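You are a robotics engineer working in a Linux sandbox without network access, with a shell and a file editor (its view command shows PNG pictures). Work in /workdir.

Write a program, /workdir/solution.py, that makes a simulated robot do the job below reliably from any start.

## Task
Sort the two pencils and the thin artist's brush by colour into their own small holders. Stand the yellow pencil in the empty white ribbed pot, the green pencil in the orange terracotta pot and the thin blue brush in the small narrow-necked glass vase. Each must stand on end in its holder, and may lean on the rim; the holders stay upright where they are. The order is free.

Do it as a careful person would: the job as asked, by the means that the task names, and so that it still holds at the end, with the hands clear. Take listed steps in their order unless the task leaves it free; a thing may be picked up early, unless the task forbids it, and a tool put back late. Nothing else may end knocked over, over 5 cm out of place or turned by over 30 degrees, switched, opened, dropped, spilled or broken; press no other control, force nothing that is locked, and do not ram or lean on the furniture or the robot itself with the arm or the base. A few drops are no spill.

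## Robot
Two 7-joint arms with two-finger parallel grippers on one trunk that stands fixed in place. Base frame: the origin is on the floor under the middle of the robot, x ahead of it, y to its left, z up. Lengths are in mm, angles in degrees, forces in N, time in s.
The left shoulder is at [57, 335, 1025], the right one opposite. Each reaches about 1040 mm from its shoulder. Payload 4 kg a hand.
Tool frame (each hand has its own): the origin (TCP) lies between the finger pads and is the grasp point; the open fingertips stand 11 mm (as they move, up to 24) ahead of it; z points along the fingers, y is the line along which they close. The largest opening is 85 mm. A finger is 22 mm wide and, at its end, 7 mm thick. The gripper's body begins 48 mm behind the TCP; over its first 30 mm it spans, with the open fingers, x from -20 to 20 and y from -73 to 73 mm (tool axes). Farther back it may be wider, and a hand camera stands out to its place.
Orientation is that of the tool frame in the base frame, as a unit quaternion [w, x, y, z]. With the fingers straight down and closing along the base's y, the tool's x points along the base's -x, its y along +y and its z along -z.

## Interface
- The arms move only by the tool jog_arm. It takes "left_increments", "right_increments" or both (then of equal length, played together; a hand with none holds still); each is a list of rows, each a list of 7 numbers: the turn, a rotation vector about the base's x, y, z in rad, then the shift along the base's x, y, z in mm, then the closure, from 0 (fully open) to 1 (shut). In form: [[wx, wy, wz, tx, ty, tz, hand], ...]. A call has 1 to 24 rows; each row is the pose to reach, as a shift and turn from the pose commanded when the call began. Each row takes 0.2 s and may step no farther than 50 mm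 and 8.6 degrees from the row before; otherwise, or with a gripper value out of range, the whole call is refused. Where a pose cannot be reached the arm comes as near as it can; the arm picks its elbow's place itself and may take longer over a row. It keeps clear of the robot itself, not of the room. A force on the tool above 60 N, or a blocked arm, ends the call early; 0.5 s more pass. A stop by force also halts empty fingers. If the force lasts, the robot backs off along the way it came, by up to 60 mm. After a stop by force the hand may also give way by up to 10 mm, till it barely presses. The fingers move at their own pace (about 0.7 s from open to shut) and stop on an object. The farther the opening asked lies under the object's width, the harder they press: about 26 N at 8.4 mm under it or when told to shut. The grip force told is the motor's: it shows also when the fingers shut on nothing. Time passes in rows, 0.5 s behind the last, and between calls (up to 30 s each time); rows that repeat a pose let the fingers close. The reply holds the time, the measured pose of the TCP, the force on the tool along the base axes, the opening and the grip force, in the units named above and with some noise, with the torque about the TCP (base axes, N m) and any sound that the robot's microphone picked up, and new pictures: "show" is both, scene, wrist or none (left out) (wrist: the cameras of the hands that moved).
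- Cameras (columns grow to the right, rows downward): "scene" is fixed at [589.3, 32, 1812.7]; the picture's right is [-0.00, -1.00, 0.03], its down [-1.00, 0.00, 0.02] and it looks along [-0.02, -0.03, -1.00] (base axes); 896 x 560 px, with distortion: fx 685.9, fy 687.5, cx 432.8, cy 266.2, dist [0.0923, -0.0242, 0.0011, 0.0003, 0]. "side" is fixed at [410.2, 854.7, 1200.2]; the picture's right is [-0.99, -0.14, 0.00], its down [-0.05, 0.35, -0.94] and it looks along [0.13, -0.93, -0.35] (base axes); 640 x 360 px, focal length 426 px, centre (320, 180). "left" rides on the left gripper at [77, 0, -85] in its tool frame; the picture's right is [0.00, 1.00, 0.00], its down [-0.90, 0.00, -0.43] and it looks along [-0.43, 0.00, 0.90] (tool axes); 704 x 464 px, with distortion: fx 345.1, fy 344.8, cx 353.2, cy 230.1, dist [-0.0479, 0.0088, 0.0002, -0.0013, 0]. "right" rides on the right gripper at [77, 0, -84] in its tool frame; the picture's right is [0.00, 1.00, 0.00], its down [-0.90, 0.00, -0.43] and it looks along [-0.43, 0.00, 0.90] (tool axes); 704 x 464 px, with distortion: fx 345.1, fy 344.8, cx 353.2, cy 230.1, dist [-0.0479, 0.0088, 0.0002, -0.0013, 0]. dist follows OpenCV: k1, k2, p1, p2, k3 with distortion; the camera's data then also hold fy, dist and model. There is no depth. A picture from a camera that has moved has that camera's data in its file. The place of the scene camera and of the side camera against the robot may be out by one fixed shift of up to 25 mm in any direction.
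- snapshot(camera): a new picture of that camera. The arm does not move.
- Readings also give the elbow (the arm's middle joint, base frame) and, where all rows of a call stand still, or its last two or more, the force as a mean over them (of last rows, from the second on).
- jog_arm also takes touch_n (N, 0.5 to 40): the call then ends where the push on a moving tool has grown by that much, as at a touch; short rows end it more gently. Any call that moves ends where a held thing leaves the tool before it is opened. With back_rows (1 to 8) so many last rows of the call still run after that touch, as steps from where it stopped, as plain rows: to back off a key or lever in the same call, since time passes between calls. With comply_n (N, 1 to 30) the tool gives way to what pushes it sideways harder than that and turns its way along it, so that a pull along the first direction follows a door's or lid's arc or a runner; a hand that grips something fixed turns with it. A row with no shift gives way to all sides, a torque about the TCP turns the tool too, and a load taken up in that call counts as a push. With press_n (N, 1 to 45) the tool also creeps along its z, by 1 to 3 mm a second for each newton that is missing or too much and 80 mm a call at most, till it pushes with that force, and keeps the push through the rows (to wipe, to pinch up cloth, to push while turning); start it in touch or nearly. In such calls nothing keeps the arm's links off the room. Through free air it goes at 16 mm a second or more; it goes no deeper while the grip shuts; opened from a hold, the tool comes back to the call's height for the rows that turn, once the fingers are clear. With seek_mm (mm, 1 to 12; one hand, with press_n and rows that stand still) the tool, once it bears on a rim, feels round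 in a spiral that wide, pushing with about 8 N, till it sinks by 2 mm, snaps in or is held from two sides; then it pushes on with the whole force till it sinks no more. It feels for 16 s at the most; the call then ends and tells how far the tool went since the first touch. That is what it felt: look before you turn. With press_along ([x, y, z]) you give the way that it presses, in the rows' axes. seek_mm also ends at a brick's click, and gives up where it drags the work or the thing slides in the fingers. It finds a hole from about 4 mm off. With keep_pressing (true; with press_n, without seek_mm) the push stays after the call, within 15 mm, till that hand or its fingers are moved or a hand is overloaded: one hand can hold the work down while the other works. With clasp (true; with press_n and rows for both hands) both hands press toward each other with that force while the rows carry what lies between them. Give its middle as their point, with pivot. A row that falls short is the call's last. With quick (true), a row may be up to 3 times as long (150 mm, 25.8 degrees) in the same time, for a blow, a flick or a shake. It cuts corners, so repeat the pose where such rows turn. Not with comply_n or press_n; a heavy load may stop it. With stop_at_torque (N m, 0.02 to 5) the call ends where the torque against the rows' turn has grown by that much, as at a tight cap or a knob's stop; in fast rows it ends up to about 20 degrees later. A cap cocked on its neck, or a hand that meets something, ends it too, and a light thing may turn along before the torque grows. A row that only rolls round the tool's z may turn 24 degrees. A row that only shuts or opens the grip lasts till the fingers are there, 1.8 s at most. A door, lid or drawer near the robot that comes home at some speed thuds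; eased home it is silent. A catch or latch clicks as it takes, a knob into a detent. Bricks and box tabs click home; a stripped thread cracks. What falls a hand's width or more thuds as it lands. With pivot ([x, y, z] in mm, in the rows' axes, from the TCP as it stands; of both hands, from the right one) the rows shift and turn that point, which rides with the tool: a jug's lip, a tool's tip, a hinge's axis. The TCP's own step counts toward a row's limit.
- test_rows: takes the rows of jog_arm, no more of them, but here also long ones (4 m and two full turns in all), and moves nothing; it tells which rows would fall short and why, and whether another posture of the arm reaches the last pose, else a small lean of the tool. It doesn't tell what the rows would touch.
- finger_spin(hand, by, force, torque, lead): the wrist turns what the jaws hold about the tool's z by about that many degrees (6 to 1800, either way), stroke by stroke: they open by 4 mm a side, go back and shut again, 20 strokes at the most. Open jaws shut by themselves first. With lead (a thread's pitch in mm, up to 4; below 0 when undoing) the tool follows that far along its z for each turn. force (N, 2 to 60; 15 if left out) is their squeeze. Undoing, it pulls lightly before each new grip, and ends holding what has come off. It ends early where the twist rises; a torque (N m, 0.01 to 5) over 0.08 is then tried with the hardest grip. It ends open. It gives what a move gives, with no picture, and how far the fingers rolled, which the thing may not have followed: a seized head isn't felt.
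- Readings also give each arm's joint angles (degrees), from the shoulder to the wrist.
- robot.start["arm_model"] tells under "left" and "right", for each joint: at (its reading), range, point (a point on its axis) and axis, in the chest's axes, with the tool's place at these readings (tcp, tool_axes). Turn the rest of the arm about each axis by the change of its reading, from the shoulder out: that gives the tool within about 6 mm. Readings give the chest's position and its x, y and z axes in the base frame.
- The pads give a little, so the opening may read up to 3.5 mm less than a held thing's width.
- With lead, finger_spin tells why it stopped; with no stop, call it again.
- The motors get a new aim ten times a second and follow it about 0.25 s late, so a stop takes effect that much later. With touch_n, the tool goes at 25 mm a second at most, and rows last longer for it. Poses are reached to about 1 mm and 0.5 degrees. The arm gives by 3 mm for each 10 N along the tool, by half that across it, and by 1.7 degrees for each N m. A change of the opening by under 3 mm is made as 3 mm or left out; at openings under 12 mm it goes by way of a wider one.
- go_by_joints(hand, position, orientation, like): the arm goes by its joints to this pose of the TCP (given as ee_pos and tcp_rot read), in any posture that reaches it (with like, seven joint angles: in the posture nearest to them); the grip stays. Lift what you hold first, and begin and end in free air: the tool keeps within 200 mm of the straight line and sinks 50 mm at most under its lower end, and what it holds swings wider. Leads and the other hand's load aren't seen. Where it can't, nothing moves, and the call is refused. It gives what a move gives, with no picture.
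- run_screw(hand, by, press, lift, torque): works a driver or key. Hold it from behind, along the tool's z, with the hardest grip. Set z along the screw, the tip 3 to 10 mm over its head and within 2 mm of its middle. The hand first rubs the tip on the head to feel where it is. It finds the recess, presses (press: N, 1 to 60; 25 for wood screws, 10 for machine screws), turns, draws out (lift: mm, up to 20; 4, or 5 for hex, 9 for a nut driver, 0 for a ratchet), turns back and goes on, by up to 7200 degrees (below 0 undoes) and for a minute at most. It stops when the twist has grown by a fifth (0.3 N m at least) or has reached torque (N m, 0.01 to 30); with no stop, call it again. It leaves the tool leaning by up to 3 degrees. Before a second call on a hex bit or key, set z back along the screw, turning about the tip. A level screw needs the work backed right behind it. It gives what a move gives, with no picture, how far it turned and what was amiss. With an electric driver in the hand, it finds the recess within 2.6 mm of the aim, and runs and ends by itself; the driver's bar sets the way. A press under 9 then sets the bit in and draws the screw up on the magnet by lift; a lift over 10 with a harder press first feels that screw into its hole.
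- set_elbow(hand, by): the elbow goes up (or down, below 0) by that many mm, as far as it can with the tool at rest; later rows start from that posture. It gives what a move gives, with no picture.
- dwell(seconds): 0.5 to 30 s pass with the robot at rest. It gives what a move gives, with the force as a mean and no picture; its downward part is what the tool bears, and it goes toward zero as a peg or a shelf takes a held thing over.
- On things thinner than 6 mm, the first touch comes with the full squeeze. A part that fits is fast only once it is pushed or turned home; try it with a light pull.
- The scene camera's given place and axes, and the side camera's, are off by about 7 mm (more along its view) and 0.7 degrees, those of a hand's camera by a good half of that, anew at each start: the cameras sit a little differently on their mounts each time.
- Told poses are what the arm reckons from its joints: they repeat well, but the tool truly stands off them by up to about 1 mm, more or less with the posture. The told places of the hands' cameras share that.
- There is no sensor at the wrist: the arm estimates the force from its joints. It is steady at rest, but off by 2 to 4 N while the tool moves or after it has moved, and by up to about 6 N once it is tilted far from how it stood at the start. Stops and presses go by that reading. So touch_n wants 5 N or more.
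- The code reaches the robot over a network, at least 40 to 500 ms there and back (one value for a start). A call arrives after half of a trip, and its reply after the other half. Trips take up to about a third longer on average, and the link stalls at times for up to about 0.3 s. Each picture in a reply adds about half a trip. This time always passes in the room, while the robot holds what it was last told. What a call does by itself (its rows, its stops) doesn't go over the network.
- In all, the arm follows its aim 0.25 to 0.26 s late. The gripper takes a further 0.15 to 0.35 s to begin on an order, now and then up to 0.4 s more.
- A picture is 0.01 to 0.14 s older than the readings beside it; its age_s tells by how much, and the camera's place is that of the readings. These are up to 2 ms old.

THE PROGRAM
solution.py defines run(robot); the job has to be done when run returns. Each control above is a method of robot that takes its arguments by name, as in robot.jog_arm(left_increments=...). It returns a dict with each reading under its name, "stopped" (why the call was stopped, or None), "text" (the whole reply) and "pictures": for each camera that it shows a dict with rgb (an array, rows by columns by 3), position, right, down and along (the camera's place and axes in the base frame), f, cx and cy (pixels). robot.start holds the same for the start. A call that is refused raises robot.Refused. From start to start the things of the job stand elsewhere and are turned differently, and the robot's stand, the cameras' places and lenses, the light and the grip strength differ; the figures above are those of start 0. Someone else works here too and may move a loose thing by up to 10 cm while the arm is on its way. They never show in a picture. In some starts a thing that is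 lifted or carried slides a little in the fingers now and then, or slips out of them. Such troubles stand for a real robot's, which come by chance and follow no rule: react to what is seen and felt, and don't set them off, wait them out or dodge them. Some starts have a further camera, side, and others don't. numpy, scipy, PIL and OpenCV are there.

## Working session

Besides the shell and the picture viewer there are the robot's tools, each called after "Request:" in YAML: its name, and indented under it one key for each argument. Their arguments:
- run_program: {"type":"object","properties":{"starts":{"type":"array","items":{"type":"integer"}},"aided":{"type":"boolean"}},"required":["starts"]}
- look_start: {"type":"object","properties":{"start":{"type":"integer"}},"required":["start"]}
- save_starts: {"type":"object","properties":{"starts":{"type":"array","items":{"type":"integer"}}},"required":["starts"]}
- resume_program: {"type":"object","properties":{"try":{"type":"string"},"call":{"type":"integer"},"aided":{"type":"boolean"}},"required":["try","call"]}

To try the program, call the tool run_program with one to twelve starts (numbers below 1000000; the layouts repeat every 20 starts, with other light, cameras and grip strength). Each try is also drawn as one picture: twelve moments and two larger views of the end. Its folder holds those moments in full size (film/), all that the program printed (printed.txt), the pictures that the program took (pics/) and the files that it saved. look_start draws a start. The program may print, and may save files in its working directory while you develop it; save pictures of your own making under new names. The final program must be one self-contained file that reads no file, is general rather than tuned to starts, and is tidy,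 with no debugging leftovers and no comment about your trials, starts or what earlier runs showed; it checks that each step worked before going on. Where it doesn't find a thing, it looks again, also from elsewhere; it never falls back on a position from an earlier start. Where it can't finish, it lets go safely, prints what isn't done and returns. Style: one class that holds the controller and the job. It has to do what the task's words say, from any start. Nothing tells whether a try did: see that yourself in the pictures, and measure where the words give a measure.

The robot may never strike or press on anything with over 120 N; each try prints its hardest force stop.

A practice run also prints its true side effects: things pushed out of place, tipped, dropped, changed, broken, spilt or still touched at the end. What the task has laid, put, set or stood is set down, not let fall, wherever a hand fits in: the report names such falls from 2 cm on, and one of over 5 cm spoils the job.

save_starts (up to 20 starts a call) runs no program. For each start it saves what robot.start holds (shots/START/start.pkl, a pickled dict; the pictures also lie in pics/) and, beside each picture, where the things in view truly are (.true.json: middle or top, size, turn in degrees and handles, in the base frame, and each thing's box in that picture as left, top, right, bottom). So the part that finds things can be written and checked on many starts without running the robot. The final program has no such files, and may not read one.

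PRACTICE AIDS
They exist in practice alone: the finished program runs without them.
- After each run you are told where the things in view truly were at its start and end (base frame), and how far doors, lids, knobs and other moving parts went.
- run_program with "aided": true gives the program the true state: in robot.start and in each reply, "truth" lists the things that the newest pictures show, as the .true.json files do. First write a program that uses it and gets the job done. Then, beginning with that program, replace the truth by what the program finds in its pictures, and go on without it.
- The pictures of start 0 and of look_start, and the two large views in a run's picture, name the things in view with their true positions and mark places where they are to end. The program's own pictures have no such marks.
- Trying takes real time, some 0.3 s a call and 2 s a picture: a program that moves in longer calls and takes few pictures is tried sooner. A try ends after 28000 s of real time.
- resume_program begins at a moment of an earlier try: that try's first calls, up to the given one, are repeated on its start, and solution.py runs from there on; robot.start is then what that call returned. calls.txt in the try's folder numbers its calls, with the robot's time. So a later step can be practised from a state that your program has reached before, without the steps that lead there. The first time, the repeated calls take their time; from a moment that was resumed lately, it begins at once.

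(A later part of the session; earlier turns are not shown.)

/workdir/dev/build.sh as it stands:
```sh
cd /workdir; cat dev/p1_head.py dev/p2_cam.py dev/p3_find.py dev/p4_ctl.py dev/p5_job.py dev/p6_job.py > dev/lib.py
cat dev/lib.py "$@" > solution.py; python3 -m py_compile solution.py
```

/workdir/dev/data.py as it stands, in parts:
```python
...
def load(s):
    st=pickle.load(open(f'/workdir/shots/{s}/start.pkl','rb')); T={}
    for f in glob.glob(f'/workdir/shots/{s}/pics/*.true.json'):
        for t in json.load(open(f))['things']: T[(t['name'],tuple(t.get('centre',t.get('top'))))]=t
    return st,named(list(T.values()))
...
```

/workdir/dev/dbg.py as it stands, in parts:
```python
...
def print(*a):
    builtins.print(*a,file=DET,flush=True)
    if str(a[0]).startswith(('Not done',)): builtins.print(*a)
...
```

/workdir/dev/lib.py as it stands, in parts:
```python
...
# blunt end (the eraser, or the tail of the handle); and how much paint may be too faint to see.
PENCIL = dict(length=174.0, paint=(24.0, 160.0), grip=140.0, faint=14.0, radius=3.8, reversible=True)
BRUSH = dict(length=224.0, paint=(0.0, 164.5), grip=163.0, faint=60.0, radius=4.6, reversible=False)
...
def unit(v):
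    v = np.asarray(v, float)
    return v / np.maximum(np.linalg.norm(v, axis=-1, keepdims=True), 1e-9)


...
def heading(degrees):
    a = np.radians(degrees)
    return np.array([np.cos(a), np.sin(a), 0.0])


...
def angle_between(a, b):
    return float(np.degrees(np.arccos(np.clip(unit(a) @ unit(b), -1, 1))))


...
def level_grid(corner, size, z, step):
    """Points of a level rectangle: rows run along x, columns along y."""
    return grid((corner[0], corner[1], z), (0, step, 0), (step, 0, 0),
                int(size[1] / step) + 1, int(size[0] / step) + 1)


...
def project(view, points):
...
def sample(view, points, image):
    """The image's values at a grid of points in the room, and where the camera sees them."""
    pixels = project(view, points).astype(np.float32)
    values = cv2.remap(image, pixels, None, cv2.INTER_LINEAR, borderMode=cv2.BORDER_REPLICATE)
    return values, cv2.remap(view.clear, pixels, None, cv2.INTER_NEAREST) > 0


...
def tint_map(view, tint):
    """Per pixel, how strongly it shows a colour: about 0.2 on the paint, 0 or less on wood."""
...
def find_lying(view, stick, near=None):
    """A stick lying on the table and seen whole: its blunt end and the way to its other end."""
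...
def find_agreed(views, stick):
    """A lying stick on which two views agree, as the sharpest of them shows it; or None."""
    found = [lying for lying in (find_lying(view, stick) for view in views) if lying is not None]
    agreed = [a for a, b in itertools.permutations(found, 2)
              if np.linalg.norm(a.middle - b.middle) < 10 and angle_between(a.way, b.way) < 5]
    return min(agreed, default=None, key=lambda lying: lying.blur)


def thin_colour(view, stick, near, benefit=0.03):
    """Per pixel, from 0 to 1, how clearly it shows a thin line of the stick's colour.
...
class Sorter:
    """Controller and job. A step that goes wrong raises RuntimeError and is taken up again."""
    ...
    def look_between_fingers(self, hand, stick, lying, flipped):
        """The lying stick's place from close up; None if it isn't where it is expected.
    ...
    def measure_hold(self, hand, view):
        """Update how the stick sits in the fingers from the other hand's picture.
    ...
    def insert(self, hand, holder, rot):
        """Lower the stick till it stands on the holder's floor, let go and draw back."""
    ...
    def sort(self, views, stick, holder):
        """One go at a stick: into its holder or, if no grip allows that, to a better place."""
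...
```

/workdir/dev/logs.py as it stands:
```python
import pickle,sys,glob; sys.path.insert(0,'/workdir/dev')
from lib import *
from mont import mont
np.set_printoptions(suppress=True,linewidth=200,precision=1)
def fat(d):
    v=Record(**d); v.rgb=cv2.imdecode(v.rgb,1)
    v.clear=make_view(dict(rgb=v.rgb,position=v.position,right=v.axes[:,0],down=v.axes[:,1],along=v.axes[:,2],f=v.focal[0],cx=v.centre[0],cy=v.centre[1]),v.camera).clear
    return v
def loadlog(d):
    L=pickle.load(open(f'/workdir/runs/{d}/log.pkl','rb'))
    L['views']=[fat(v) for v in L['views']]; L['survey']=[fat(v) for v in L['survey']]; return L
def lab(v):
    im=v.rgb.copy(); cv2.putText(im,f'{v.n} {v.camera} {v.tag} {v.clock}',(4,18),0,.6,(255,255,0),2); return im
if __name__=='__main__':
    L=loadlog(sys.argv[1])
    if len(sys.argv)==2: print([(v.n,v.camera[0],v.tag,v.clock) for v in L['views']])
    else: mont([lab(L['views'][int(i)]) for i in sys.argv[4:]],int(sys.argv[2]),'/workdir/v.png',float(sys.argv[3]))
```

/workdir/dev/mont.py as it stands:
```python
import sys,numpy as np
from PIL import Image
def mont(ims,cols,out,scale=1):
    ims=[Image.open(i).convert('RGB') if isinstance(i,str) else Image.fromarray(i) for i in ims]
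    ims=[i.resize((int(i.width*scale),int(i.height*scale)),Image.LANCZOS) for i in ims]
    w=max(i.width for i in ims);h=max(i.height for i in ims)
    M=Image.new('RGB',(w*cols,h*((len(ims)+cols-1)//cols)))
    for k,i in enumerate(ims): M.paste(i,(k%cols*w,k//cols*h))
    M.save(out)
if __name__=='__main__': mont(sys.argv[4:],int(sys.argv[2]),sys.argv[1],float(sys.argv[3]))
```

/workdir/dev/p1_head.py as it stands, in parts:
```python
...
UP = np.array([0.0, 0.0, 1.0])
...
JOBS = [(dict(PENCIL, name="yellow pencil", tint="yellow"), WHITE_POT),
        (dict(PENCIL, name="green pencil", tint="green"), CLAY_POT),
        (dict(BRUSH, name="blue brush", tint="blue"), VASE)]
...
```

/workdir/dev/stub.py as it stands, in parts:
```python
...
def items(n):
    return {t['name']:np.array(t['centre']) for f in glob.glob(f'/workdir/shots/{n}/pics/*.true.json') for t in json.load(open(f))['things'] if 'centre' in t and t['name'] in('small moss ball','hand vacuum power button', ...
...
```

```bash
cd /workdir && sh dev/build.sh dev/dbg.py dev/trace.py && cat dev/p2_cam.py | head -90
```

```text
# ---------------------------------------------------------------------------- cameras

def make_view(picture, camera):
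    axes = np.column_stack([picture["right"], picture["down"], picture["along"]])
    view = Record(camera=camera, rgb=np.ascontiguousarray(picture["rgb"], dtype=np.uint8),
                  told_position=np.array(picture["position"], float),
                  told_axes=Rotation.from_matrix(axes).as_matrix(),
                  focal=np.array([picture["f"], picture.get("fy", picture["f"])]),
                  centre=np.array([picture["cx"], picture["cy"]]),
                  dist=np.array(picture.get("dist", np.zeros(5)), float))
    view.clear = np.zeros(view.rgb.shape[:2], np.uint8)
    view.clear[2:-2, 2:-2] = 255
    if camera != "scene":
        finger = np.array([(95, 30), (165, 30), (235, 110), (400, 150), (400, 260), (0, 260),
                           (0, 205), (125, 205), (95, 120)])
        for side in (1, -1):
            cv2.fillPoly(view.clear, [(finger * (side, 1) + view.centre).astype(np.int32)], 0)
    mount(view, np.zeros(6))
    return view


def mount(view, error):
    """Correct the camera's told place by a shift and a turn in its own axes."""
    view.position = view.told_position + view.told_axes @ error[:3]
    view.axes = view.told_axes @ Rotation.from_rotvec(np.radians(error[3:6])).as_matrix()


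def project(view, points):
    local = (np.asarray(points, float) - view.position) @ view.axes
    depth = np.maximum(local[..., 2], 1e-3)
    x, y = local[..., 0] / depth, local[..., 1] / depth
    outside = x * x + y * y > 2.2
    r2 = np.minimum(x * x + y * y, 2.2)
    k1, k2, p1, p2, k3 = view.dist
    gain = 1 + r2 * (k1 + r2 * (k2 + r2 * k3))
    pixels = np.stack([x * gain + 2 * p1 * x * y + p2 * (r2 + 2 * x * x),
                       y * gain + 2 * p2 * x * y + p1 * (r2 + 2 * y * y)], -1)
    return np.where(outside[..., None], -1e4, pixels * view.focal + view.centre)


def sample(view, points, image):
    """The image's values at a grid of points in the room, and where the camera sees them."""
    pixels = project(view, points).astype(np.float32)
    values = cv2.remap(image, pixels, None, cv2.INTER_LINEAR, borderMode=cv2.BORDER_REPLICATE)
    return values, cv2.remap(view.clear, pixels, None, cv2.INTER_NEAREST) > 0


def footprint(view, points):
    """Length on a level plane that one pixel covers at these points."""
    sight = view.position - points
    return (sight ** 2).sum(-1) / np.maximum(sight[..., 2], 1) / view.focal[0]


def log_grey(view):
    return np.log(cv2.cvtColor(view.rgb, cv2.COLOR_RGB2GRAY).astype(np.float32) + 12)


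def grain_map(view, points):
    grey, seen = sample(view, points, log_grey(view))
    grain = cv2.GaussianBlur(grey, (0, 0), 1) - cv2.GaussianBlur(grey, (0, 0), 5)
    return np.clip(grain, -0.08, 0.08), seen & (footprint(view, points) < 3.6)


def match_grain(first, second, reach, spacing, half=20):
    """Cells of the first map, and how far off (in cells) the second shows the same grain."""
    both = cv2.erode((first[1] & second[1]).astype(np.uint8), np.ones((2 * half + 13,) * 2, np.uint8))
    wide = half + reach
    cells, offsets = [], []
    for r in range(wide, both.shape[0] - wide, spacing):
        for c in range(wide, both.shape[1] - wide, spacing):
            if not both[r, c]:
                continue
            score = cv2.matchTemplate(second[0][r - wide:r + wide + 1, c - wide:c + wide + 1],
                                      first[0][r - half:r + half + 1, c - half:c + half + 1],
                                      cv2.TM_CCOEFF_NORMED)
            peak = find_peak(score, sharpness=0.006)
            if peak is not None and score.max() > 0.6:
                cells.append((r, c))
                offsets.append(peak - reach)
    return np.array(cells), np.array(offsets)


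def find_peak(score, sharpness=0.0):
    """Row and column of a map's highest point, between cells; None if blunt or at the edge."""
    r, c = np.unravel_index(np.argmax(score), score.shape)
    if not (0 < r < score.shape[0] - 1 and 0 < c < score.shape[1] - 1):
        return None
    n = score[r - 1:r + 2, c - 1:c + 2].astype(float)
```

Request:
run_program:
  starts: [208,203,200]

```text
start 208: the program ran to its end; ended at 945 s after 414 calls; force stops 0; side effects: none; picture: runs/030_start208/film.png
truly, at the start (base frame, mm): pencil middle [467.0, 185.0, 764.0], turned 42.0 degrees; ribbed pot middle [719.0, 35.0, 807.0], turned 87.0 degrees; pencil middle [458.0, -3.0, 764.0], turned -108.0 degrees; spare pot top [680.0, -100.0, 767.0], turned -90.0 degrees; art brush middle [570.0, -184.0, 765.0], turned 98.0 degrees; bud vase top [519.0, -469.0, 772.0], turned -50.0 degrees; small moss ball middle [645.0, 285.0, 850.0], turned -90.0 degrees; moss crumb middle [614.0, 203.0, 763.0], turned -22.0 degrees; moss crumb middle [632.0, 153.0, 764.0], turned -59.0 degrees; moss crumb middle [640.0, 215.0, 764.0], turned 2.0 degrees; grey pot middle [645.0, 285.0, 791.0], turned -90.0 degrees; moss crumb middle [670.0, 194.0, 764.0], turned -75.0 degrees; moss crumb middle [692.0, 229.0, 764.0], turned 8.0 degrees; terracotta pot middle [680.0, -100.0, 809.0], turned -90.0 degrees; bud vase middle [519.0, -469.0, 835.0], turned -50.0 degrees
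truly, at the end (base frame, mm): pencil middle [757.0, 60.0, 851.0], turned 19.0 degrees; ribbed pot middle [719.0, 35.0, 807.0], turned 87.0 degrees; pencil middle [719.0, -127.0, 852.0], turned -31.0 degrees; spare pot top [680.0, -100.0, 767.0], turned -90.0 degrees; art brush middle [518.0, -469.0, 884.0], turned -109.0 degrees; bud vase top [519.0, -469.0, 772.0], turned -50.0 degrees; hand vacuum power button middle [666.0, 483.0, 912.0], slid to -0.0 (shut 0.0, open 2.0); bud vase middle [519.0, -469.0, 835.0], turned -50.0 degrees; hand vacuum middle [660.0, 563.0, 836.0], turned -86.0 degrees; small moss ball middle [645.0, 285.0, 850.0], turned -90.0 degrees
truly, parts that move: hand vacuum power button slides from 0 (shut) to 2 (open) mm: -0 at the start, -0 to -0 on the way, -0 at the end; ink pad lid turns from 0 (shut) to 172 (open) degrees: 172 at the start, 172 to 172 on the way, 172 at the end; specimen scale tare button slides from 0 (shut) to 2 (open) mm: -0 at the start, -0 to -0 on the way, -0 at the end; Ferns book cover turns from 0 (shut) to 178 (open) degrees: -0 at the start, -0 to -0 on the way, -0 at the end; fossils drawer slides from 0 (shut) to 150 (open) mm: 0 at the start, 0 to 0 on the way, 0 at the end; labels drawer slides from 0 (shut) to 150 (open) mm: 0 at the start, 0 to 0 on the way, 0 at the end; desk lamp switch slides from 0 (shut) to 2 (open) mm: -0 at the start, -0 to -0 on the way, -0 at the end
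Not done: the blue brush does not stand in the glass vase.

start 203: the program ran to its end; ended at 664 s after 252 calls; force stops 0; side effects: none; picture: runs/030_start203/film.png
truly, at the start (base frame, mm): pencil middle [557.0, 294.0, 764.0], turned 110.0 degrees; ribbed pot middle [822.0, 175.0, 807.0], turned -12.0 degrees; pencil middle [543.0, 60.0, 764.0], turned -132.0 degrees; spare pot top [786.0, 18.0, 767.0], turned -80.0 degrees; art brush middle [656.0, 32.0, 765.0], turned 75.0 degrees; bud vase top [623.0, -344.0, 772.0], turned 117.0 degrees; bud vase middle [623.0, -344.0, 835.0], turned 117.0 degrees
truly, at the end (base frame, mm): pencil middle [867.0, 166.0, 851.0], turned 6.0 degrees; ribbed pot middle [822.0, 175.0, 807.0], turned -12.0 degrees; pencil middle [831.0, 36.0, 852.0], turned 23.0 degrees; spare pot top [786.0, 18.0, 767.0], turned -80.0 degrees; art brush middle [623.0, -345.0, 885.0], turned 154.0 degrees; bud vase top [623.0, -344.0, 772.0], turned 117.0 degrees
truly, parts that move: hand vacuum power button slides from 0 (shut) to 2 (open) mm: -0 at the start, -0 to -0 on the way, -0 at the end; ink pad lid turns from 0 (shut) to 172 (open) degrees: 172 at the start, 172 to 172 on the way, 172 at the end; specimen scale tare button slides from 0 (shut) to 2 (open) mm: -0 at the start, -0 to -0 on the way, -0 at the end

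start 200: the program ran to its end; ended at 439 s after 175 calls; force stops 0; side effects: none; picture: runs/030_start200/film.png
truly, at the start (base frame, mm): pencil middle [583.0, 273.0, 764.0], turned 102.0 degrees; ribbed pot middle [775.0, 104.0, 807.0], turned -91.0 degrees; pencil middle [584.0, 39.0, 764.0], turned -55.0 degrees; spare pot top [789.0, -54.0, 767.0], turned 173.0 degrees; art brush middle [580.0, -80.0, 765.0], turned 0.0 degrees; bud vase top [457.0, -224.0, 772.0], turned -62.0 degrees; bud vase middle [457.0, -224.0, 835.0], turned -62.0 degrees; small moss ball middle [745.0, 335.0, 850.0], turned -90.0 degrees; rubber stamp middle [725.0, -320.0, 799.0], turned -90.0 degrees
truly, at the end (base frame, mm): pencil middle [816.0, 85.0, 851.0], turned -26.0 degrees; ribbed pot middle [775.0, 104.0, 807.0], turned -91.0 degrees; pencil middle [835.0, -64.0, 852.0], turned -5.0 degrees; spare pot top [789.0, -54.0, 767.0], turned 173.0 degrees; art brush middle [457.0, -224.0, 885.0], turned 84.0 degrees; bud vase top [457.0, -224.0, 772.0], turned -62.0 degrees; hand vacuum power button middle [766.0, 533.0, 912.0], slid to -0.0 (shut 0.0, open 2.0)
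truly, parts that move: left table drawer slides from 0 (shut) to 290 (open) mm: 0 at the start, 0 to 0 on the way, 0 at the end; hand vacuum power button slides from 0 (shut) to 2 (open) mm: -0 at the start, -0 to -0 on the way, -0 at the end; ink pad lid turns from 0 (shut) to 172 (open) degrees: 172 at the start, 172 to 172 on the way, 172 at the end; specimen scale tare button slides from 0 (shut) to 2 (open) mm: -0 at the start, -0 to -0 on the way, -0 at the end
```

```bash
cd /workdir && tail -40 runs/030_start208/detail.txt | cut -c1-220; python3 dev/logs.py 030_start208
```

```text
 584.9 close_views (array([682.2, -98.8, 857. ]), [74, 75])
 584.9 confirm ('green', (array([ 720.4, -126.4,  851.4]), 11))
 584.9 confirm ('blue', False)
 602.7 close_views (array([ 520.2, -468.6,  909. ]), [76, 77])
 602.7 confirm ('blue', False)
 620.3 close_views (array([ 518.1, -447.1,  820. ]), [78, 79])
 637.4 close_views (array([540., 230., 820.]), [80, 81])
 654.5 close_views (array([ 540., -230.,  820.]), [82, 83])
 673.1 close_views (array([780., 130., 820.]), [84, 85])
 691.8 close_views (array([ 780., -180.,  820.]), [86, 87])
 691.8 locate_stick ('blue', '[ 727.7 -339.8  769.5] 6.3 up 2')
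 691.8 plan_fetch (74, [('r', array([ 743.8, -338. ,  786.4]), array([ 0.4,  0. , -0.9]), 0.4), ('r', array([ 744.5, -343.3,  786.8]), array([ 0.3,  0.5, -0.8]), 0.4)])
 719.4 fetch raised the fingers missed the blue brush
Trying again: the fingers missed the blue brush.
 744.2 confirm ('yellow', (array([758. ,  61.9, 851.6]), 8))
 744.2 confirm ('green', False)
 761.9 close_views (array([682.2, -98.8, 857. ]), [91, 92])
 761.9 confirm ('green', (array([ 720.4, -126.4,  851.4]), 11))
 761.9 confirm ('blue', False)
 779.7 close_views (array([ 520.2, -468.6,  909. ]), [93, 94])
 779.7 confirm ('blue', False)
 797.3 close_views (array([ 518.1, -447.1,  820. ]), [95, 96])
 814.0 close_views (array([540., 230., 820.]), [97, 98])
 830.8 close_views (array([ 540., -230.,  820.]), [99, 100])
 849.5 close_views (array([780., 130., 820.]), [101, 102])
 868.6 close_views (array([ 780., -180.,  820.]), [103, 104])
 868.6 locate_stick ('blue', '[ 730.4 -341.7  771.1] 7.4 up 1')
 868.6 plan_fetch (110, [('r', array([ 746.7, -339.6,  786.3]), array([ 0.4,  0. , -0.9]), 0.4), ('r', array([ 747.4, -344.9,  786.8]), array([ 0.3,  0.5, -0.8]), 0.4)])
 888.5 fetch raised the fingers missed the blue brush
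Trying again: the fingers missed the blue brush.
Trying again: the right hand fell short of its goal.
 908.3 confirm ('yellow', (array([758. ,  61.9, 851.6]), 8))
 908.3 confirm ('green', False)
 926.9 close_views (array([682.2, -98.8, 857. ]), [108, 109])
 926.9 confirm ('green', (array([ 720.4, -126.4,  851.4]), 11))
 926.9 confirm ('blue', False)
 944.8 close_views (array([ 520.2, -468.6,  909. ]), [110, 111])
 944.8 confirm ('blue', False)
Not done: the blue brush does not stand in the glass vase.
forces [4.4, 4.5, 4.6, 4.9, 5.2]
[(0, 'l', 'survey', 5.4), (1, 'l', 'look_thrice', 14.1), (2, 'l', 'look_thrice', 15.6), (3, 'l', 'look_thrice', 16.9), (4, 'l', 'look_thrice', 22.9), (5, 'l', 'look_thrice', 24.4), (6, 'l', 'look_thrice', 25.9), (7, 'l', 'survey', 33.6), (8, 'r', 'survey', 40.7), (9, 'r', 'look_thrice', 49.4), (10, 'r', 'look_thrice', 50.9), (11, 'r', 'look_thrice', 52.2), (12, 'r', 'look_thrice', 58.5), (13, 'r', 'look_thrice', 60.1), (14, 'r', 'look_thrice', 61.6), (15, 'r', 'survey', 69.3), (16, 's', 'survey', 69.3), (17, 'l', 'overview', 69.3), (18, 'r', 'overview', 69.3), (19, 's', 'overview', 69.3), (20, 'l', 'close_views', 103.8), (21, 'r', 'close_views', 110.9), (22, 'l', 'close_views', 118.1), (23, 'r', 'close_views', 126.0), (24, 'l', 'pick', 143.4), (25, 'l', 'look_between_fingers', 145.9), (26, 'r', 'aim', 167.7), (27, 'r', 'aim', 169.1), (28, 'r', 'insert', 172.2), (29, 'l', 'overview', 202.1), (30, 'r', 'overview', 202.1), (31, 's', 'overview', 202.1), (32, 'l', 'pick', 211.2), (33, 'l', 'look_between_fingers', 213.7), (34, 'r', 'aim', 233.5), (35, 'r', 'aim', 234.8), (36, 'r', 'insert', 238.2), (37, 'l', 'overview', 264.2), (38, 'r', 'overview', 264.2), (39, 's', 'overview', 264.2), (40, 'l', 'close_views', 269.8), (41, 'r', 'close_views', 278.6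), (42, 'l', 'overview', 334.5), (43, 'r', 'overview', 334.5), (44, 's', 'overview', 334.5), (45, 'l', 'close_views', 340.0), (46, 'r', 'close_views', 348.7), (47, 'l', 'pick', 359.6), (48, 'l', 'look_between_fingers', 362.0), (49, 'r', 'aim', 381.7), (50, 'r', 'aim', 383.1), (51, 'r', 'insert', 386.5), (52, 'l', 'overview', 411.3), (53, 'r', 'overview', 411.3), (54, 's', 'overview', 411.3), (55, 'l', 'close_views', 416.7), (56, 'r', 'close_views', 425.4), (57, 'l', 'close_views', 436.0), (58, 'r', 'close_views', 444.6), (59, 'l', 'close_views', 452.9), (60, 'r', 'close_views', 461.6), (61, 'l', 'close_views', 467.7), (62, 'r', 'close_views', 475.7), (63, 'l', 'close_views', 487.0), (64, 'r', 'close_views', 494.9), (65, 'l', 'close_views', 501.8), (66, 'r', 'close_views', 510.8), (67, 'l', 'close_views', 522.4), (68, 'r', 'close_views', 531.3), (69, 'l', 'close_views', 543.1), (70, 'r', 'close_views', 558.5), (71, 'l', 'overview', 566.3), (72, 'r', 'overview', 566.3), (73, 's', 'overview', 566.3), (74, 'l', 'close_views', 572.7), (75, 'r', 'close_views', 581.4), (76, 'l', 'close_views', 592.1), (77, 'r', 'close_views', 600.7), (78, 'l', 'close_views', 609.0), (79, 'r', 'close_views', 617.7), (80, 'l', 'close_views', 623.7), (81, 'r', 'close_views', 632.0), (82, 'l', 'close_views', 643.8), (83, 'r', 'close_views', 651.9), (84, 'l', 'close_views', 658.9), (85, 'r', 'close_views', 667.7), (86, 'l', 'close_views', 679.5), (87, 'r', 'close_views', 688.5), (88, 'l', 'overview', 744.2), (89, 'r', 'overview', 744.2), (90, 's', 'overview', 744.2), (91, 'l', 'close_views', 749.5), (92, 'r', 'close_views', 758.4), (93, 'l', 'close_views', 769.1), (94, 'r', 'close_views', 777.7), (95, 'l', 'close_views', 786.0), (96, 'r', 'close_views', 794.7), (97, 'l', 'close_views', 800.7), (98,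 'r', 'close_views', 808.5), (99, 'l', 'close_views', 820.1), (100, 'r', 'close_views', 828.1), (101, 'l', 'close_views', 835.0), (102, 'r', 'close_views', 844.1), (103, 'l', 'close_views', 856.1), (104, 'r', 'close_views', 865.3), (105, 'l', 'overview', 908.3), (106, 'r', 'overview', 908.3), (107, 's', 'overview', 908.3), (108, 'l', 'close_views', 914.8), (109, 'r', 'close_views', 923.4), (110, 'l', 'close_views', 934.1), (111, 'r', 'close_views', 942.7)]
```

```bash
cd /workdir && grep -n "STOP\|again" runs/030_start203/detail.txt runs/030_start200/detail.txt | cut -c1-250; python3 dev/logs.py 030_start203; ls runs/*/log.pkl | wc -l; du -sh runs; df -h . | tail -1
```

```text
runs/030_start203/detail.txt:38:Trying again: the blue brush is not where it was seen.
runs/030_start203/detail.txt:45:Trying again: the blue brush is not where it was seen.
runs/030_start203/detail.txt:52:Trying again: the blue brush is not where it was seen.
runs/030_start203/detail.txt:59:Trying again: the blue brush is not where it was seen.
runs/030_start203/detail.txt:75:   STOP 528.4 stopped in row 5 (right hand): the held thing left the tool; the commanded pose is now the measured one
runs/030_start203/detail.txt:77:Trying again: the blue brush has slipped out of the fingers.
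runs/030_start203/detail.txt:87:Lining up again: the glass vase is not where it was seen.
runs/030_start200/detail.txt:8:   STOP 139.3 stopped in row 6 (left hand): the held thing left the tool; the commanded pose is now the measured one
runs/030_start200/detail.txt:10:Trying again: the yellow pencil has slipped out of the fingers.
runs/030_start200/detail.txt:17:   STOP 188.1 stopped in row 3 (left hand): the held thing left the tool; the commanded pose is now the measured one
runs/030_start200/detail.txt:19:Trying again: the yellow pencil has slipped out of the fingers.
[(0, 'l', 'survey', 8.0), (1, 'l', 'look_thrice', 18.0), (2, 'l', 'look_thrice', 20.3), (3, 'l', 'look_thrice', 22.7), (4, 'l', 'look_thrice', 29.9), (5, 'l', 'look_thrice', 32.2), (6, 'l', 'look_thrice', 34.6), (7, 'l', 'survey', 43.5), (8, 'r', 'survey', 50.5), (9, 'r', 'look_thrice', 60.4), (10, 'r', 'look_thrice', 62.8), (11, 'r', 'look_thrice', 65.1), (12, 'r', 'look_thrice', 72.3), (13, 'r', 'look_thrice', 74.7), (14, 'r', 'look_thrice', 77.3), (15, 'r', 'survey', 86.3), (16, 's', 'survey', 86.3), (17, 'l', 'overview', 86.3), (18, 'r', 'overview', 86.3), (19, 's', 'overview', 86.3), (20, 'l', 'pick', 134.6), (21, 'l', 'look_between_fingers', 138.1), (22, 'r', 'aim', 161.6), (23, 'r', 'aim', 163.9), (24, 'r', 'insert', 168.2), (25, 'l', 'overview', 197.1), (26, 'r', 'overview', 197.1), (27, 's', 'overview', 197.1), (28, 'l', 'pick', 207.8), (29, 'l', 'look_between_fingers', 211.1), (30, 'r', 'aim', 235.0), (31, 'r', 'aim', 237.2), (32, 'r', 'insert', 241.5), (33, 'l', 'overview', 269.9), (34, 'r', 'overview', 269.9), (35, 's', 'overview', 269.9), (36, 'l', 'pick', 285.8), (37, 'l', 'look_between_fingers', 288.9), (38, 'l', 'overview', 311.0), (39, 'r', 'overview', 311.0), (40, 's', 'overview', 311.0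), (41, 'l', 'pick', 326.9), (42, 'l', 'look_between_fingers', 330.1), (43, 'l', 'overview', 352.2), (44, 'r', 'overview', 352.2), (45, 's', 'overview', 352.2), (46, 'l', 'pick', 368.1), (47, 'l', 'look_between_fingers', 371.3), (48, 'l', 'overview', 393.6), (49, 'r', 'overview', 393.6), (50, 's', 'overview', 393.6), (51, 'l', 'pick', 409.6), (52, 'l', 'look_between_fingers', 412.8), (53, 'l', 'overview', 434.7), (54, 'r', 'overview', 434.7), (55, 's', 'overview', 434.7), (56, 'l', 'overview', 504.8), (57, 'r', 'overview', 504.8), (58, 's', 'overview', 504.8), (59, 'r', 'pick', 514.4), (60, 'r', 'look_between_fingers', 517.6), (61, 'l', 'overview', 543.7), (62, 'r', 'overview', 543.7), (63, 's', 'overview', 543.7), (64, 'r', 'pick', 553.4), (65, 'r', 'look_between_fingers', 556.6), (66, 'l', 'aim', 586.3), (67, 'l', 'stand', 596.4), (68, 's', 'stand', 596.4), (69, 'l', 'aim', 608.1), (70, 'l', 'aim', 610.3), (71, 'l', 'insert', 614.5), (72, 'l', 'overview', 642.2), (73, 'r', 'overview', 642.2), (74, 's', 'overview', 642.2), (75, 'l', 'close_views', 651.2), (76, 'r', 'close_views', 661.1)]
77
5.5G	runs
/dev/vda        252G  7.2G   74G   9% /
```

```bash
cd /workdir && python3 dev/logs.py 030_start208 2 1.0 52 53 57 58 54 && cat > dev/st1.py <<'E'
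import sys; sys.path.insert(0,'/workdir/dev')
from logs import *
L=loadlog('030_start208'); V=L['views']
st,ho=JOBS[2]; rim=V[57].rims[ho['name']]
along=np.linspace(70,158,24)
pts=(np.array([518.3,-468.5,772])+along[:,None]*UP)[None]
ims=[]
for i in (52,53,54,57,58):
    v=V[i]; t=thin_colour(v,st,rim)
    val,w=sample(v,pts,t); print(i,v.camera,v.gain.round(2).tolist(),(val*10).astype(int)[0],w.astype(int).sum())
    print('    ',(sample(v,pts,cv2.dilate(tint_map(v,'blue'),np.ones((3,3))))[0][0]*100).astype(int))
    c=project(v,rim-25*UP).astype(int); im=cv2.copyMakeBorder(v.rgb,100,100,100,100,0)[c[1]:c[1]+200,c[0]:c[0]+200]
    if im.shape[:2]==(200,200): ims.append(cv2.resize(im,None,fx=2,fy=2))
cv2.imwrite('/workdir/w.png',np.hstack(ims)[...,::-1])
E
python3 dev/st1.py
```

```text
52 left [1.03, 1.0, 0.96] [0 0 0 0 0 0 0 0 0 0 0 0 0 0 0 0 1 4 5 3 0 0 0 0] 24
     [-9 -8 -7 -6 -4 -4 -4 -4 -4 -4 -3 -2 -2 -2 -2 -2 -1  3  3  1  0 -1 -2 -3]
53 right [1.01, 1.0, 1.01] [ 0  0  0  0  0  0  0  0  0  0  0  1  3  5  6  8  9 10 10 10 10 10  9  7] 24
     [ -9  -9  -9  -9  -9  -9  -9 -10 -11  -8  -3   0   0   1   2   4   5   6   7   7   7   7   6   4]
54 scene [1.03, 1.0, 1.0] [ 0  0  0  0  0  0  0  0  0  0  0  0  2  7  9 10 10 10 10 10  9  9  5  1] 24
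     [ -5  -6  -6  -6  -6  -5  -5  -6  -8 -10 -11  -5   0   4   7   9  10  11  11  11  10  10   3  -5]
57 left [1.03, 1.0, 0.96] [0 0 0 0 0 0 0 0 0 0 0 0 0 0 1 5 7 8 9 9 9 8 8 7] 24
     [ -9 -10  -9  -9  -9  -8  -8  -8  -8  -8  -9 -12 -15 -12   0   1   3   4   4   4   4   4   4   3]
58 right [1.01, 1.0, 1.01] [ 0  0  0  0  0  0  0  0  0  0  0  2  4  5  6  8  9 10 10 10 10  9  9  3] 24
     [-10 -10 -10 -10  -9  -9 -10 -11 -13 -11  -3   0   1   2   2   4   6   7   7   7   6   6   5   0]
```

View /workdir/w.png

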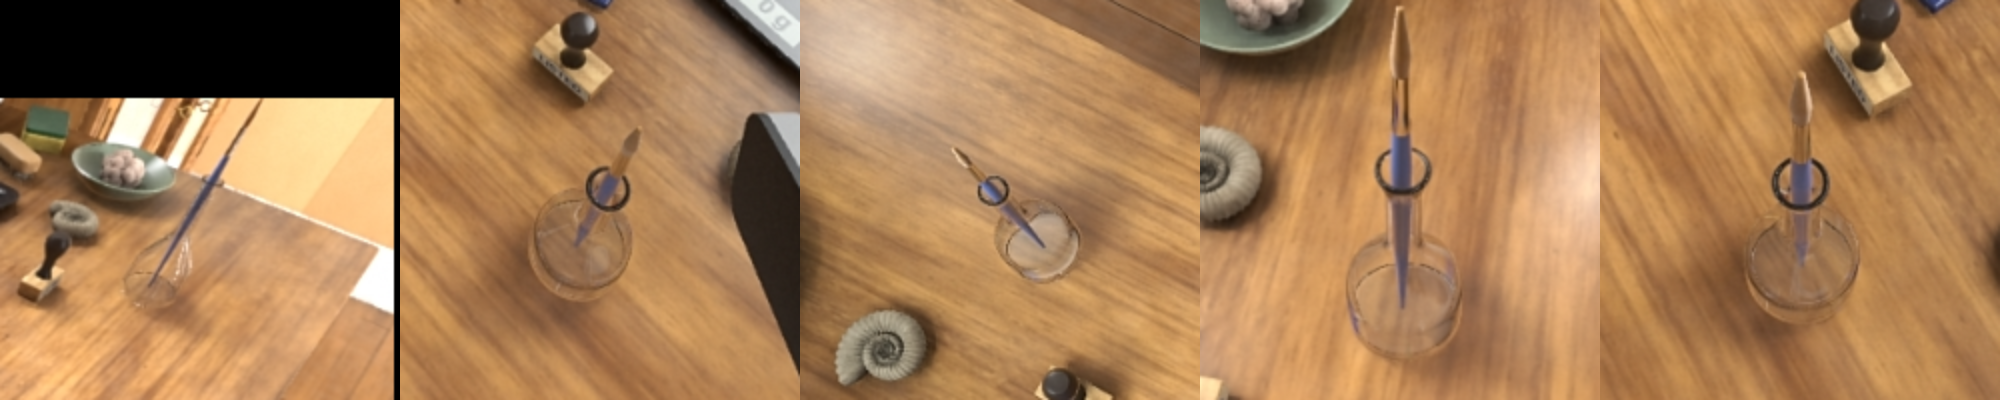

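```bash
cd /workdir && ls -d runs/*/log.pkl | sed 's/runs.//;s/.log.pkl//' | tr '\n' ' '; ls dev; cat > dev/st2.py <<'E'
import sys,glob,pickle; sys.path.insert(0,'/workdir/dev')
from logs import *
for d in sorted(glob.glob('/workdir/runs/*/log.pkl'))[::8]:
    L=pickle.load(open(d,'rb')); V=L['views']
    print(d,len(V),sorted(V[-1].keys()))
E
python3 dev/st2.py
```

```text
002_start0 003_start11 003_start18 004_start15 004_start3 005_start0 007_start0 007_start18 011_start0 011_start2 012_start1 012_start3 012_start4 012_start5 012_start6 012_start7 013_start3 013_start4 016_start10 016_start12 016_start13 016_start14 016_start8 016_start9 017_start11 017_start15 017_start16 017_start17 017_start18 017_start19 018_start15 018_start17 018_start24 018_start26 018_start29 018_start35 022_start15 022_start24 022_start26 022_start35 022_start42 022_start47 023_start100 023_start101 023_start102 023_start103 023_start104 023_start105 023_start106 023_start107 023_start108 023_start109 026_start102 026_start105 026_start108 026_start109 026_start15 026_start42 027_start110 027_start112 027_start116 027_start118 027_start119 027_start122 027_start128 027_start129 028_start111 028_start113 028_start114 028_start115 028_start117 028_start129 028_start142 028_start149 030_start200 030_start203 030_start208 alleval.py
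awkward.py
base.py
brief.sh
build.sh
candidate1.py
clouds.py
cmap.py
cmap2.py
crop.py
data.py
dbg.py
ed.py
exp_grip.py
exp_rel.py
exp_short.py
feas.py
feas2.py
feas3.py
feas4.py
hd.py
holdstat.py
holdview.py
lampv.py
lean.py
lib.py
lint.py
logs.py
lyingeval.py
mech.py
mont.py
only_survey.py
p1_head.py
p2_cam.py
p3_find.py
p4_ctl.py
p5_job.py
p6_job.py
probe.py
rimeval.py
show.sh
slide.py
st1.py
standeval.py
standeval2.py
stub.py
trace.py
vis.pyTraceback (most recent call last):
  File "/workdir/dev/st2.py", line 4, in <module>
    L=pickle.load(open(d,'rb')); V=L['views']
                                   ~^^^^^^^^^
TypeError: list indices must be integers or slices, not str
```

```bash
cd /workdir && cat dev/standeval2.py; cat dev/alleval.py; cat dev/holdstat.py
```

```text
import sys,glob,os; sys.path.insert(0,'/workdir/dev')
from logs import *
for pat in sys.argv[1:]:
  for d in sorted(glob.glob('runs/'+pat)):
    if not os.path.exists(d+'/log.pkl'): continue
    L=loadlog(os.path.basename(d)); V=L['views']; out=[]
    for i,v in enumerate(V):
        if v.tag=='overview' and v.camera=='scene':
            views=V[i-2:i+1]; T=[t for w in views for t in (w.truth or []) if t['name'] in('pencil','art brush')]
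            for stick,holder in JOBS:
                rim=v.rims.get(holder['name'])
                if rim is None: continue
                f=find_standing(views,stick,holder,rim)
                near=[t['centre'] for t in T if t['centre'][2]>790 and np.linalg.norm(np.array(t['centre'][:2])-rim[:2])<55]
                if bool(f)!=bool(near): out.append((i,stick['tint'],bool(f)))
    print(d,out)
import sys,glob,os; sys.path.insert(0,'/workdir/dev')
from logs import *
import collections
C=collections.Counter(); E=[]
for pat in sys.argv[1:]:
  for d in sorted(glob.glob('runs/'+pat)):
    if not os.path.exists(d+'/log.pkl'): continue
    L=loadlog(os.path.basename(d)); V=L['views']; out=[]; done=set()
    for i,v in enumerate(V):
        if v.tag=='overview' and v.camera=='scene':
            views=V[i-2:i+1]; T=[t for w in views for t in (w.truth or []) if t['name'] in('pencil','art brush')]
            for stick,holder in JOBS:
                rim=v.rims.get(holder['name'])
                if rim is None: continue
                near=[t['centre'] for t in T if t['centre'][2]>790 and np.linalg.norm(np.array(t['centre'][:2])-rim[:2])<55]
                key=(stick['tint'],str(near[:1]))
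                if key in done: continue
                done.add(key)
                f=find_standing(views,stick,holder,rim); C['stand',stick['tint'],bool(near),bool(f)]+=1
                if bool(f)!=bool(near): out.append((i,stick['tint'],bool(f)))
            B=[t for t in T if t['name']=='art brush' and t['centre'][2]<770]
            if B and str(B[0]['centre']) not in done:
                done.add(str(B[0]['centre'])); t=B[0]; turnk='yaw'
                for w in views:
                    f=find_lying(w,JOBS[2][0])
                    if f is None: C['lying',w.camera,'none']+=1; continue
                    e=f.middle-t['centre']; a=abs(wrap(bearing(f.way)-t[turnk]))
                    ok=np.linalg.norm(e)<12 and a<6; C['lying',w.camera,ok]+=1
                    if ok: E.append(e@f.way)
                    else: out.append((w.n,'brush',e.round().tolist(),round(a)))
                C['agreed',find_agreed(views,JOBS[2][0]) is not None]+=1
    if out: print(d,out)
for k in sorted(C,key=str): print(k,C[k])
print(np.percentile(E,[0,5,50,95,100]))
import sys,os; sys.path.insert(0,'/workdir/dev')
from logs import *
rows=[]
for pat in sys.argv[1:]:
  for d in sorted(glob.glob('/workdir/runs/'+pat)):
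    if not os.path.exists(d+'/log.pkl'): continue
    L=pickle.load(open(d+'/log.pkl','rb'))
    for v in L['views']:
        if v['tag']!='aim': continue
        v=fat(v); h=[k for k in SIDE if v.held[k]][0]; H=Record(**v.held[h]); p,rot=v.poses[h]; stick=H.stick
        if not hasattr(H,'reach'): continue
        points = grid(p + rot @ (-230, 0, -130), rot[:, 2], rot[:, 0], 350, 240)
        paint = trace_paint(v, stick, points, p + rot @ PINCH_AT)
        if paint is None: rows.append((d[14:],v.n,stick['tint'],None)); continue
        ends = (paint.ends - p) @ rot; far = int(np.linalg.norm(ends - PINCH_AT, axis=1).argmax()); way = unit(ends[1 - far] - ends[far])
        bare = stick["length"] - stick["paint"][1] if H.flipped else stick["paint"][0]; tip=ends[far]-way*bare
        T=[np.array(t['centre']) for t in v.truth or [] if t['name'] in('pencil','art brush') and t['centre'][2]>900]
        tr=((T[0]-p)@rot) if T else None
        rows.append((d[14:],v.n,stick['tint'],dict(closed=bool(paint.closed[far]),length=paint.length,aside=np.linalg.norm(np.cross(PINCH_AT-tip,way)),extra=(PINCH_AT-tip)@way-H.reach,turn=angle_between(way,H.way),
           true_extra=None if tr is None else (PINCH_AT-tr)@way+stick['length']/2-H.reach, lat=None if tr is None else np.cross(tr-tip,way)[1])))
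pickle.dump(rows,open('/tmp/hold.pkl','wb'))
```

```bash
cd /workdir && cat > dev/st2.py <<'E'
import sys,glob,pickle,os; sys.path.insert(0,'/workdir/dev')
from logs import *
import lib
from multiprocessing import Pool
def score(views, stick, holder, rim, benefit):
    slack = holder["mouth"] - stick["radius"]
    ring = np.array([heading(a) for a in np.arange(0, 360, 4 if slack > 10 else 45)])
    feet = level_grid(-np.full(2, holder["base"]), (2 * holder["base"],) * 2, 0, holder["base"] / 7)
    feet = feet[np.linalg.norm(feet, axis=-1) <= holder["base"]] + (rim[0], rim[1], holder["floor"])
    feet = np.vstack([feet, rim + 8 * UP + (holder["mouth"] + 35) * ring])
    ways = unit(rim + slack * ring - feet[:, None]).reshape(-1, 3)
    feet = np.repeat(feet, len(ring), axis=0)
    start, stop = stick["paint"]
    along = np.linspace(start + 4 if stick["reversible"] else 70, stop - 6, 24)
    points = feet[:, None] + along[:, None] * ways[:, None]
    scores = []
    for view in views:
        values, weights = sample(view, points, thin_colour(view, stick, rim, benefit))
        scores.append((values * weights).sum(1) / (weights.sum(1) + 1))
    scores = np.sort(scores, axis=0)[::-1]
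    best = (scores[1] + 0.3 * scores.sum(0)).argmax()
    return round(float(scores[1,best]),2)*(1 if feet[best,2]<rim[2] else -1)
def one(d):
    try: L=loadlog(os.path.basename(d))
    except Exception as e: return []
    V=L['views']; out=[]; state=False; n=0
    st,ho=JOBS[2]
    for i,v in enumerate(V):
        H=[h for h in getattr(v,'held',{}).values() if h]
        if v.tag=='aim' and H and H[0]['stick']['tint']=='blue': state=None
        if v.tag=='insert' and H and H[0]['stick']['tint']=='blue': state=True
        if v.tag=='overview' and v.camera=='scene' and state is not None and ho['name'] in v.rims and hasattr(v,'gain'):
            if not state and n>=2: continue
            n+=1
            views=V[i-2:i+1]; rim=v.rims[ho['name']]
            out.append((os.path.basename(d),i,state,[score(views,dict(st,tint=t),ho,rim,b) for t,b in (('blue',.03),('blue',.07),('pale',0.0),('pale',.02),('pale',.03),('pale',.05))]))
            if state: break
    return out
if __name__=='__main__':
    D=[d for d in sorted(glob.glob('/workdir/runs/0*')) if os.path.exists(d+'/log.pkl') and os.path.basename(d)>'016']
    R=sum(Pool(2).map(one,D),[])
    for lab in (True,False):
        S=np.array([r[3] for r in R if r[2]==lab]); print(lab,len(S)); 
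        for q in (0,5,25,50,75,95,100): print(q,np.percentile(S,q,axis=0).round(2).tolist())
    for r in R:
        if (r[2] and min(r[3])<.7) or (not r[2] and max(np.abs(r[3]))>.4): print(r)
E
time python3 dev/st2.py
```

```text
True 49
0 [0.3, 0.34, 0.23, 0.49, 0.58, 0.77]
5 [0.47, 0.69, 0.51, 0.67, 0.75, 0.9]
25 [0.74, 0.91, 0.72, 0.89, 0.92, 0.95]
50 [0.84, 0.95, 0.8, 0.92, 0.95, 0.96]
75 [0.91, 0.96, 0.87, 0.95, 0.96, 0.96]
95 [0.96, 0.96, 0.95, 0.96, 0.96, 0.96]
100 [0.96, 0.96, 0.96, 0.96, 0.96, 0.96]
False 105
0 [-0.09, -0.22, -0.06, -0.08, -0.11, -0.21]
5 [0.0, -0.11, 0.0, -0.06, -0.07, -0.09]
25 [0.0, -0.04, 0.0, 0.0, 0.0, -0.02]
50 [0.0, 0.0, 0.0, 0.0, 0.0, 0.0]
75 [0.0, 0.0, 0.0, 0.0, 0.0, 0.0]
95 [-0.0, -0.0, -0.0, -0.0, -0.0, 0.11]
100 [0.0, 0.08, 0.0, 0.0, 0.05, 0.19]
('016_start9', 67, True, [0.73, 0.92, 0.69, 0.92, 0.96, 0.96])
('018_start15', 39, True, [0.74, 0.91, 0.69, 0.85, 0.9, 0.96])
('023_start104', 40, True, [0.69, 0.93, 0.7, 0.86, 0.9, 0.95])
('023_start105', 46, True, [0.43, 0.68, 0.52, 0.68, 0.73, 0.89])
('027_start122', 60, True, [0.68, 0.92, 0.69, 0.85, 0.91, 0.95])
('027_start128', 47, True, [0.56, 0.83, 0.51, 0.73, 0.82, 0.92])
('028_start111', 75, True, [0.67, 0.89, 0.76, 0.89, 0.94, 0.96])
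('028_start129', 49, True, [0.3, 0.34, 0.23, 0.49, 0.58, 0.77])
('028_start149', 47, True, [0.7, 0.84, 0.68, 0.82, 0.87, 0.93])
('030_start203', 74, True, [0.54, 0.7, 0.59, 0.67, 0.77, 0.91])
('030_start208', 54, True, [0.42, 0.58, 0.48, 0.62, 0.69, 0.87])
real	0m25.320s
user	0m43.520s
sys	0m2.017s
```

```bash
cd /workdir && cat > dev/st3.py <<'E'
import sys,glob,pickle,os; sys.path.insert(0,'/workdir/dev')
from logs import *
import lib
from multiprocessing import Pool
st=JOBS[2][0]; VAR=[dict(st),dict(st,tint='pale')]
def one(d):
    try: L=loadlog(os.path.basename(d))
    except Exception as e: return []
    V=L['views']; out=[]; lying=None; first=True; nm=os.path.basename(d)
    for i,v in enumerate(V):
        H=[(k,h) for k,h in getattr(v,'held',{}).items() if h]
        if v.tag=='overview' and v.camera=='scene':
            lying=find_agreed(V[i-2:i+1],st)
            if lying is not None and first:
                first=False
                for w in V[i-2:i+1]:
                    r=[find_lying(w,s) for s in VAR]
                    out.append(('far',nm,w.n,[None if f is None else (round(float((f.middle-lying.middle)@lying.way),1),round(float(np.cross(f.middle-lying.middle,lying.way)[2]),1),round(angle_between(f.way,lying.way),1)) for f in r]))
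        if v.tag in('pick','look_between_fingers') and lying is not None:
            p,rot=v.poses[v.camera]
            if np.linalg.norm((p-(lying.blunt+lying.way*163))[:2])>25: continue
            if v.tag=='pick':
                r=[find_lying(v,s,lying.middle) for s in VAR]
                out.append(('hover',nm,v.n,[None if f is None else (round(float((f.middle-lying.middle)@lying.way),1),round(float(np.cross(f.middle-lying.middle,lying.way)[2]),1),round(angle_between(f.way,lying.way),1)) for f in r]))
                if r[0] is not None: lying=r[0]
            else:
                fake=Record(look=lambda h:v)
                r=[Sorter.look_between_fingers(fake,v.camera,s,lying,False) for s in VAR]
                out.append(('close',nm,v.n,[None if f is None else (round(float((f.middle-lying.middle)@lying.way),1),round(float(np.cross(f.middle-lying.middle,lying.way)[2]),1),round(angle_between(f.way,lying.way),1)) for f in r]))
        if v.tag=='aim' and H and H[0][1]['stick']['tint']=='blue' and 'reach' in H[0][1]:
            h=H[0][0]; r=[]
            for s in VAR:
                hold=Record(**dict(H[0][1],stick=s)); fake=Record(held={h:hold},pose=lambda k:v.poses[k])
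                ok=Sorter.measure_hold(fake,h,v); r.append(hold if ok else None)
            ref=r[0] or r[1]
            out.append(('hold',nm,v.n,[None if f is None else (round(float((f.tip-ref.tip)@ref.way),1),round(float(np.cross(f.tip-ref.tip,ref.way)[1]),1),round(angle_between(f.way,ref.way),1)) for f in r]))
    return out
if __name__=='__main__':
    D=[d for d in sorted(glob.glob('/workdir/runs/0*')) if os.path.exists(d+'/log.pkl') and os.path.basename(d)>'016']
    R=sum(Pool(2).map(one,D),[])
    for kind in ('far','hover','close','hold'):
        Q=[r for r in R if r[0]==kind]; print(kind,len(Q),'none',[sum(r[3][k] is None for r in Q) for k in (0,1)])
        for k in (0,1):
            A=np.array([r[3][k] for r in Q if r[3][k] is not None]); print('  ',np.percentile(A,[0,5,50,95,100],axis=0).T.round(1).tolist())
        for r in Q:
            a,b=r[3]
            if (a is None)!=(b is None) or (a and b and (abs(a[0]-b[0])>3 or abs(a[1]-b[1])>.8 or abs(a[2]-b[2])>.8)): print('     ',r[1:])
E
time python3 dev/st3.py
```

```text
far 156 none [15, 3]
   [[-12.1, -4.0, 0.0, 3.2, 5.6], [-2.5, -1.2, 0.0, 1.2, 2.6], [0.0, 0.0, 0.5, 1.5, 1.8]]
   [[-11.1, -4.9, 0.5, 4.3, 6.4], [-2.6, -1.2, 0.0, 1.3, 4.0], [0.0, 0.0, 0.4, 1.5, 1.7]]
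      ('016_start13', 13, [None, (-4.6, 4.0, 0.8)])
      ('016_start14', 13, [None, (-3.2, -0.4, 0.5)])
      ('022_start35', 14, [None, (-1.9, 0.7, 0.0)])
      ('027_start118', 17, [None, (0.9, 0.5, 1.5)])
      ('027_start128', 17, [None, (-5.2, -0.3, 0.0)])
      ('027_start129', 17, [None, (-7.3, 0.5, 0.3)])
      ('028_start111', 17, [None, (-0.2, -2.6, 0.9)])
      ('028_start113', 17, [None, (-2.6, 0.8, 1.2)])
      ('028_start114', 17, [None, (-4.9, -0.8, 0.2)])
      ('028_start129', 17, [None, (-8.1, 0.5, 0.3)])
      ('030_start200', 17, [None, (1.0, 1.2, 0.9)])
      ('030_start203', 18, [(1.3, 0.5, 0.4), (5.6, 0.6, 0.3)])
      ('030_start208', 17, [None, (-4.9, 1.7, 0.1)])
hover 66 none [0, 0]
   [[-5.5, -3.8, -2.0, -0.2, -0.1], [-1.2, -1.0, 0.2, 1.6, 1.8], [0.0, 0.0, 0.2, 0.7, 1.1]]
   [[-5.5, -4.1, -1.8, -0.2, 0.4], [-1.4, -1.1, 0.2, 1.6, 1.8], [0.0, 0.0, 0.2, 0.7, 1.1]]
close 85 none [6, 6]
   [[-3.5, -3.0, -1.9, 0.0, 1.0], [-0.6, -0.3, 0.3, 1.2, 3.3], [0.0, 0.0, 0.1, 0.8, 1.5]]
   [[-3.0, -2.5, -1.5, 0.0, 1.0], [-0.7, -0.2, 0.3, 1.1, 3.4], [0.0, 0.0, 0.2, 0.9, 1.5]]
hold 143 none [0, 0]
   [[0.0, 0.0, 0.0, 0.0, 0.0], [0.0, 0.0, 0.0, 0.0, 0.0], [0.0, 0.0, 0.0, 0.0, 0.0]]
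   [[-2.7, -1.5, 0.0, -0.0, 0.6], [-0.1, 0.0, 0.0, 0.1, 0.9], [0.0, 0.0, 0.0, 0.1, 0.5]]
      ('027_start129', 67, [(0.0, 0.0, 0.0), (0.1, 0.9, 0.5)])
real	1m9.841s
user	2m6.344s
sys	0m3.145s
```

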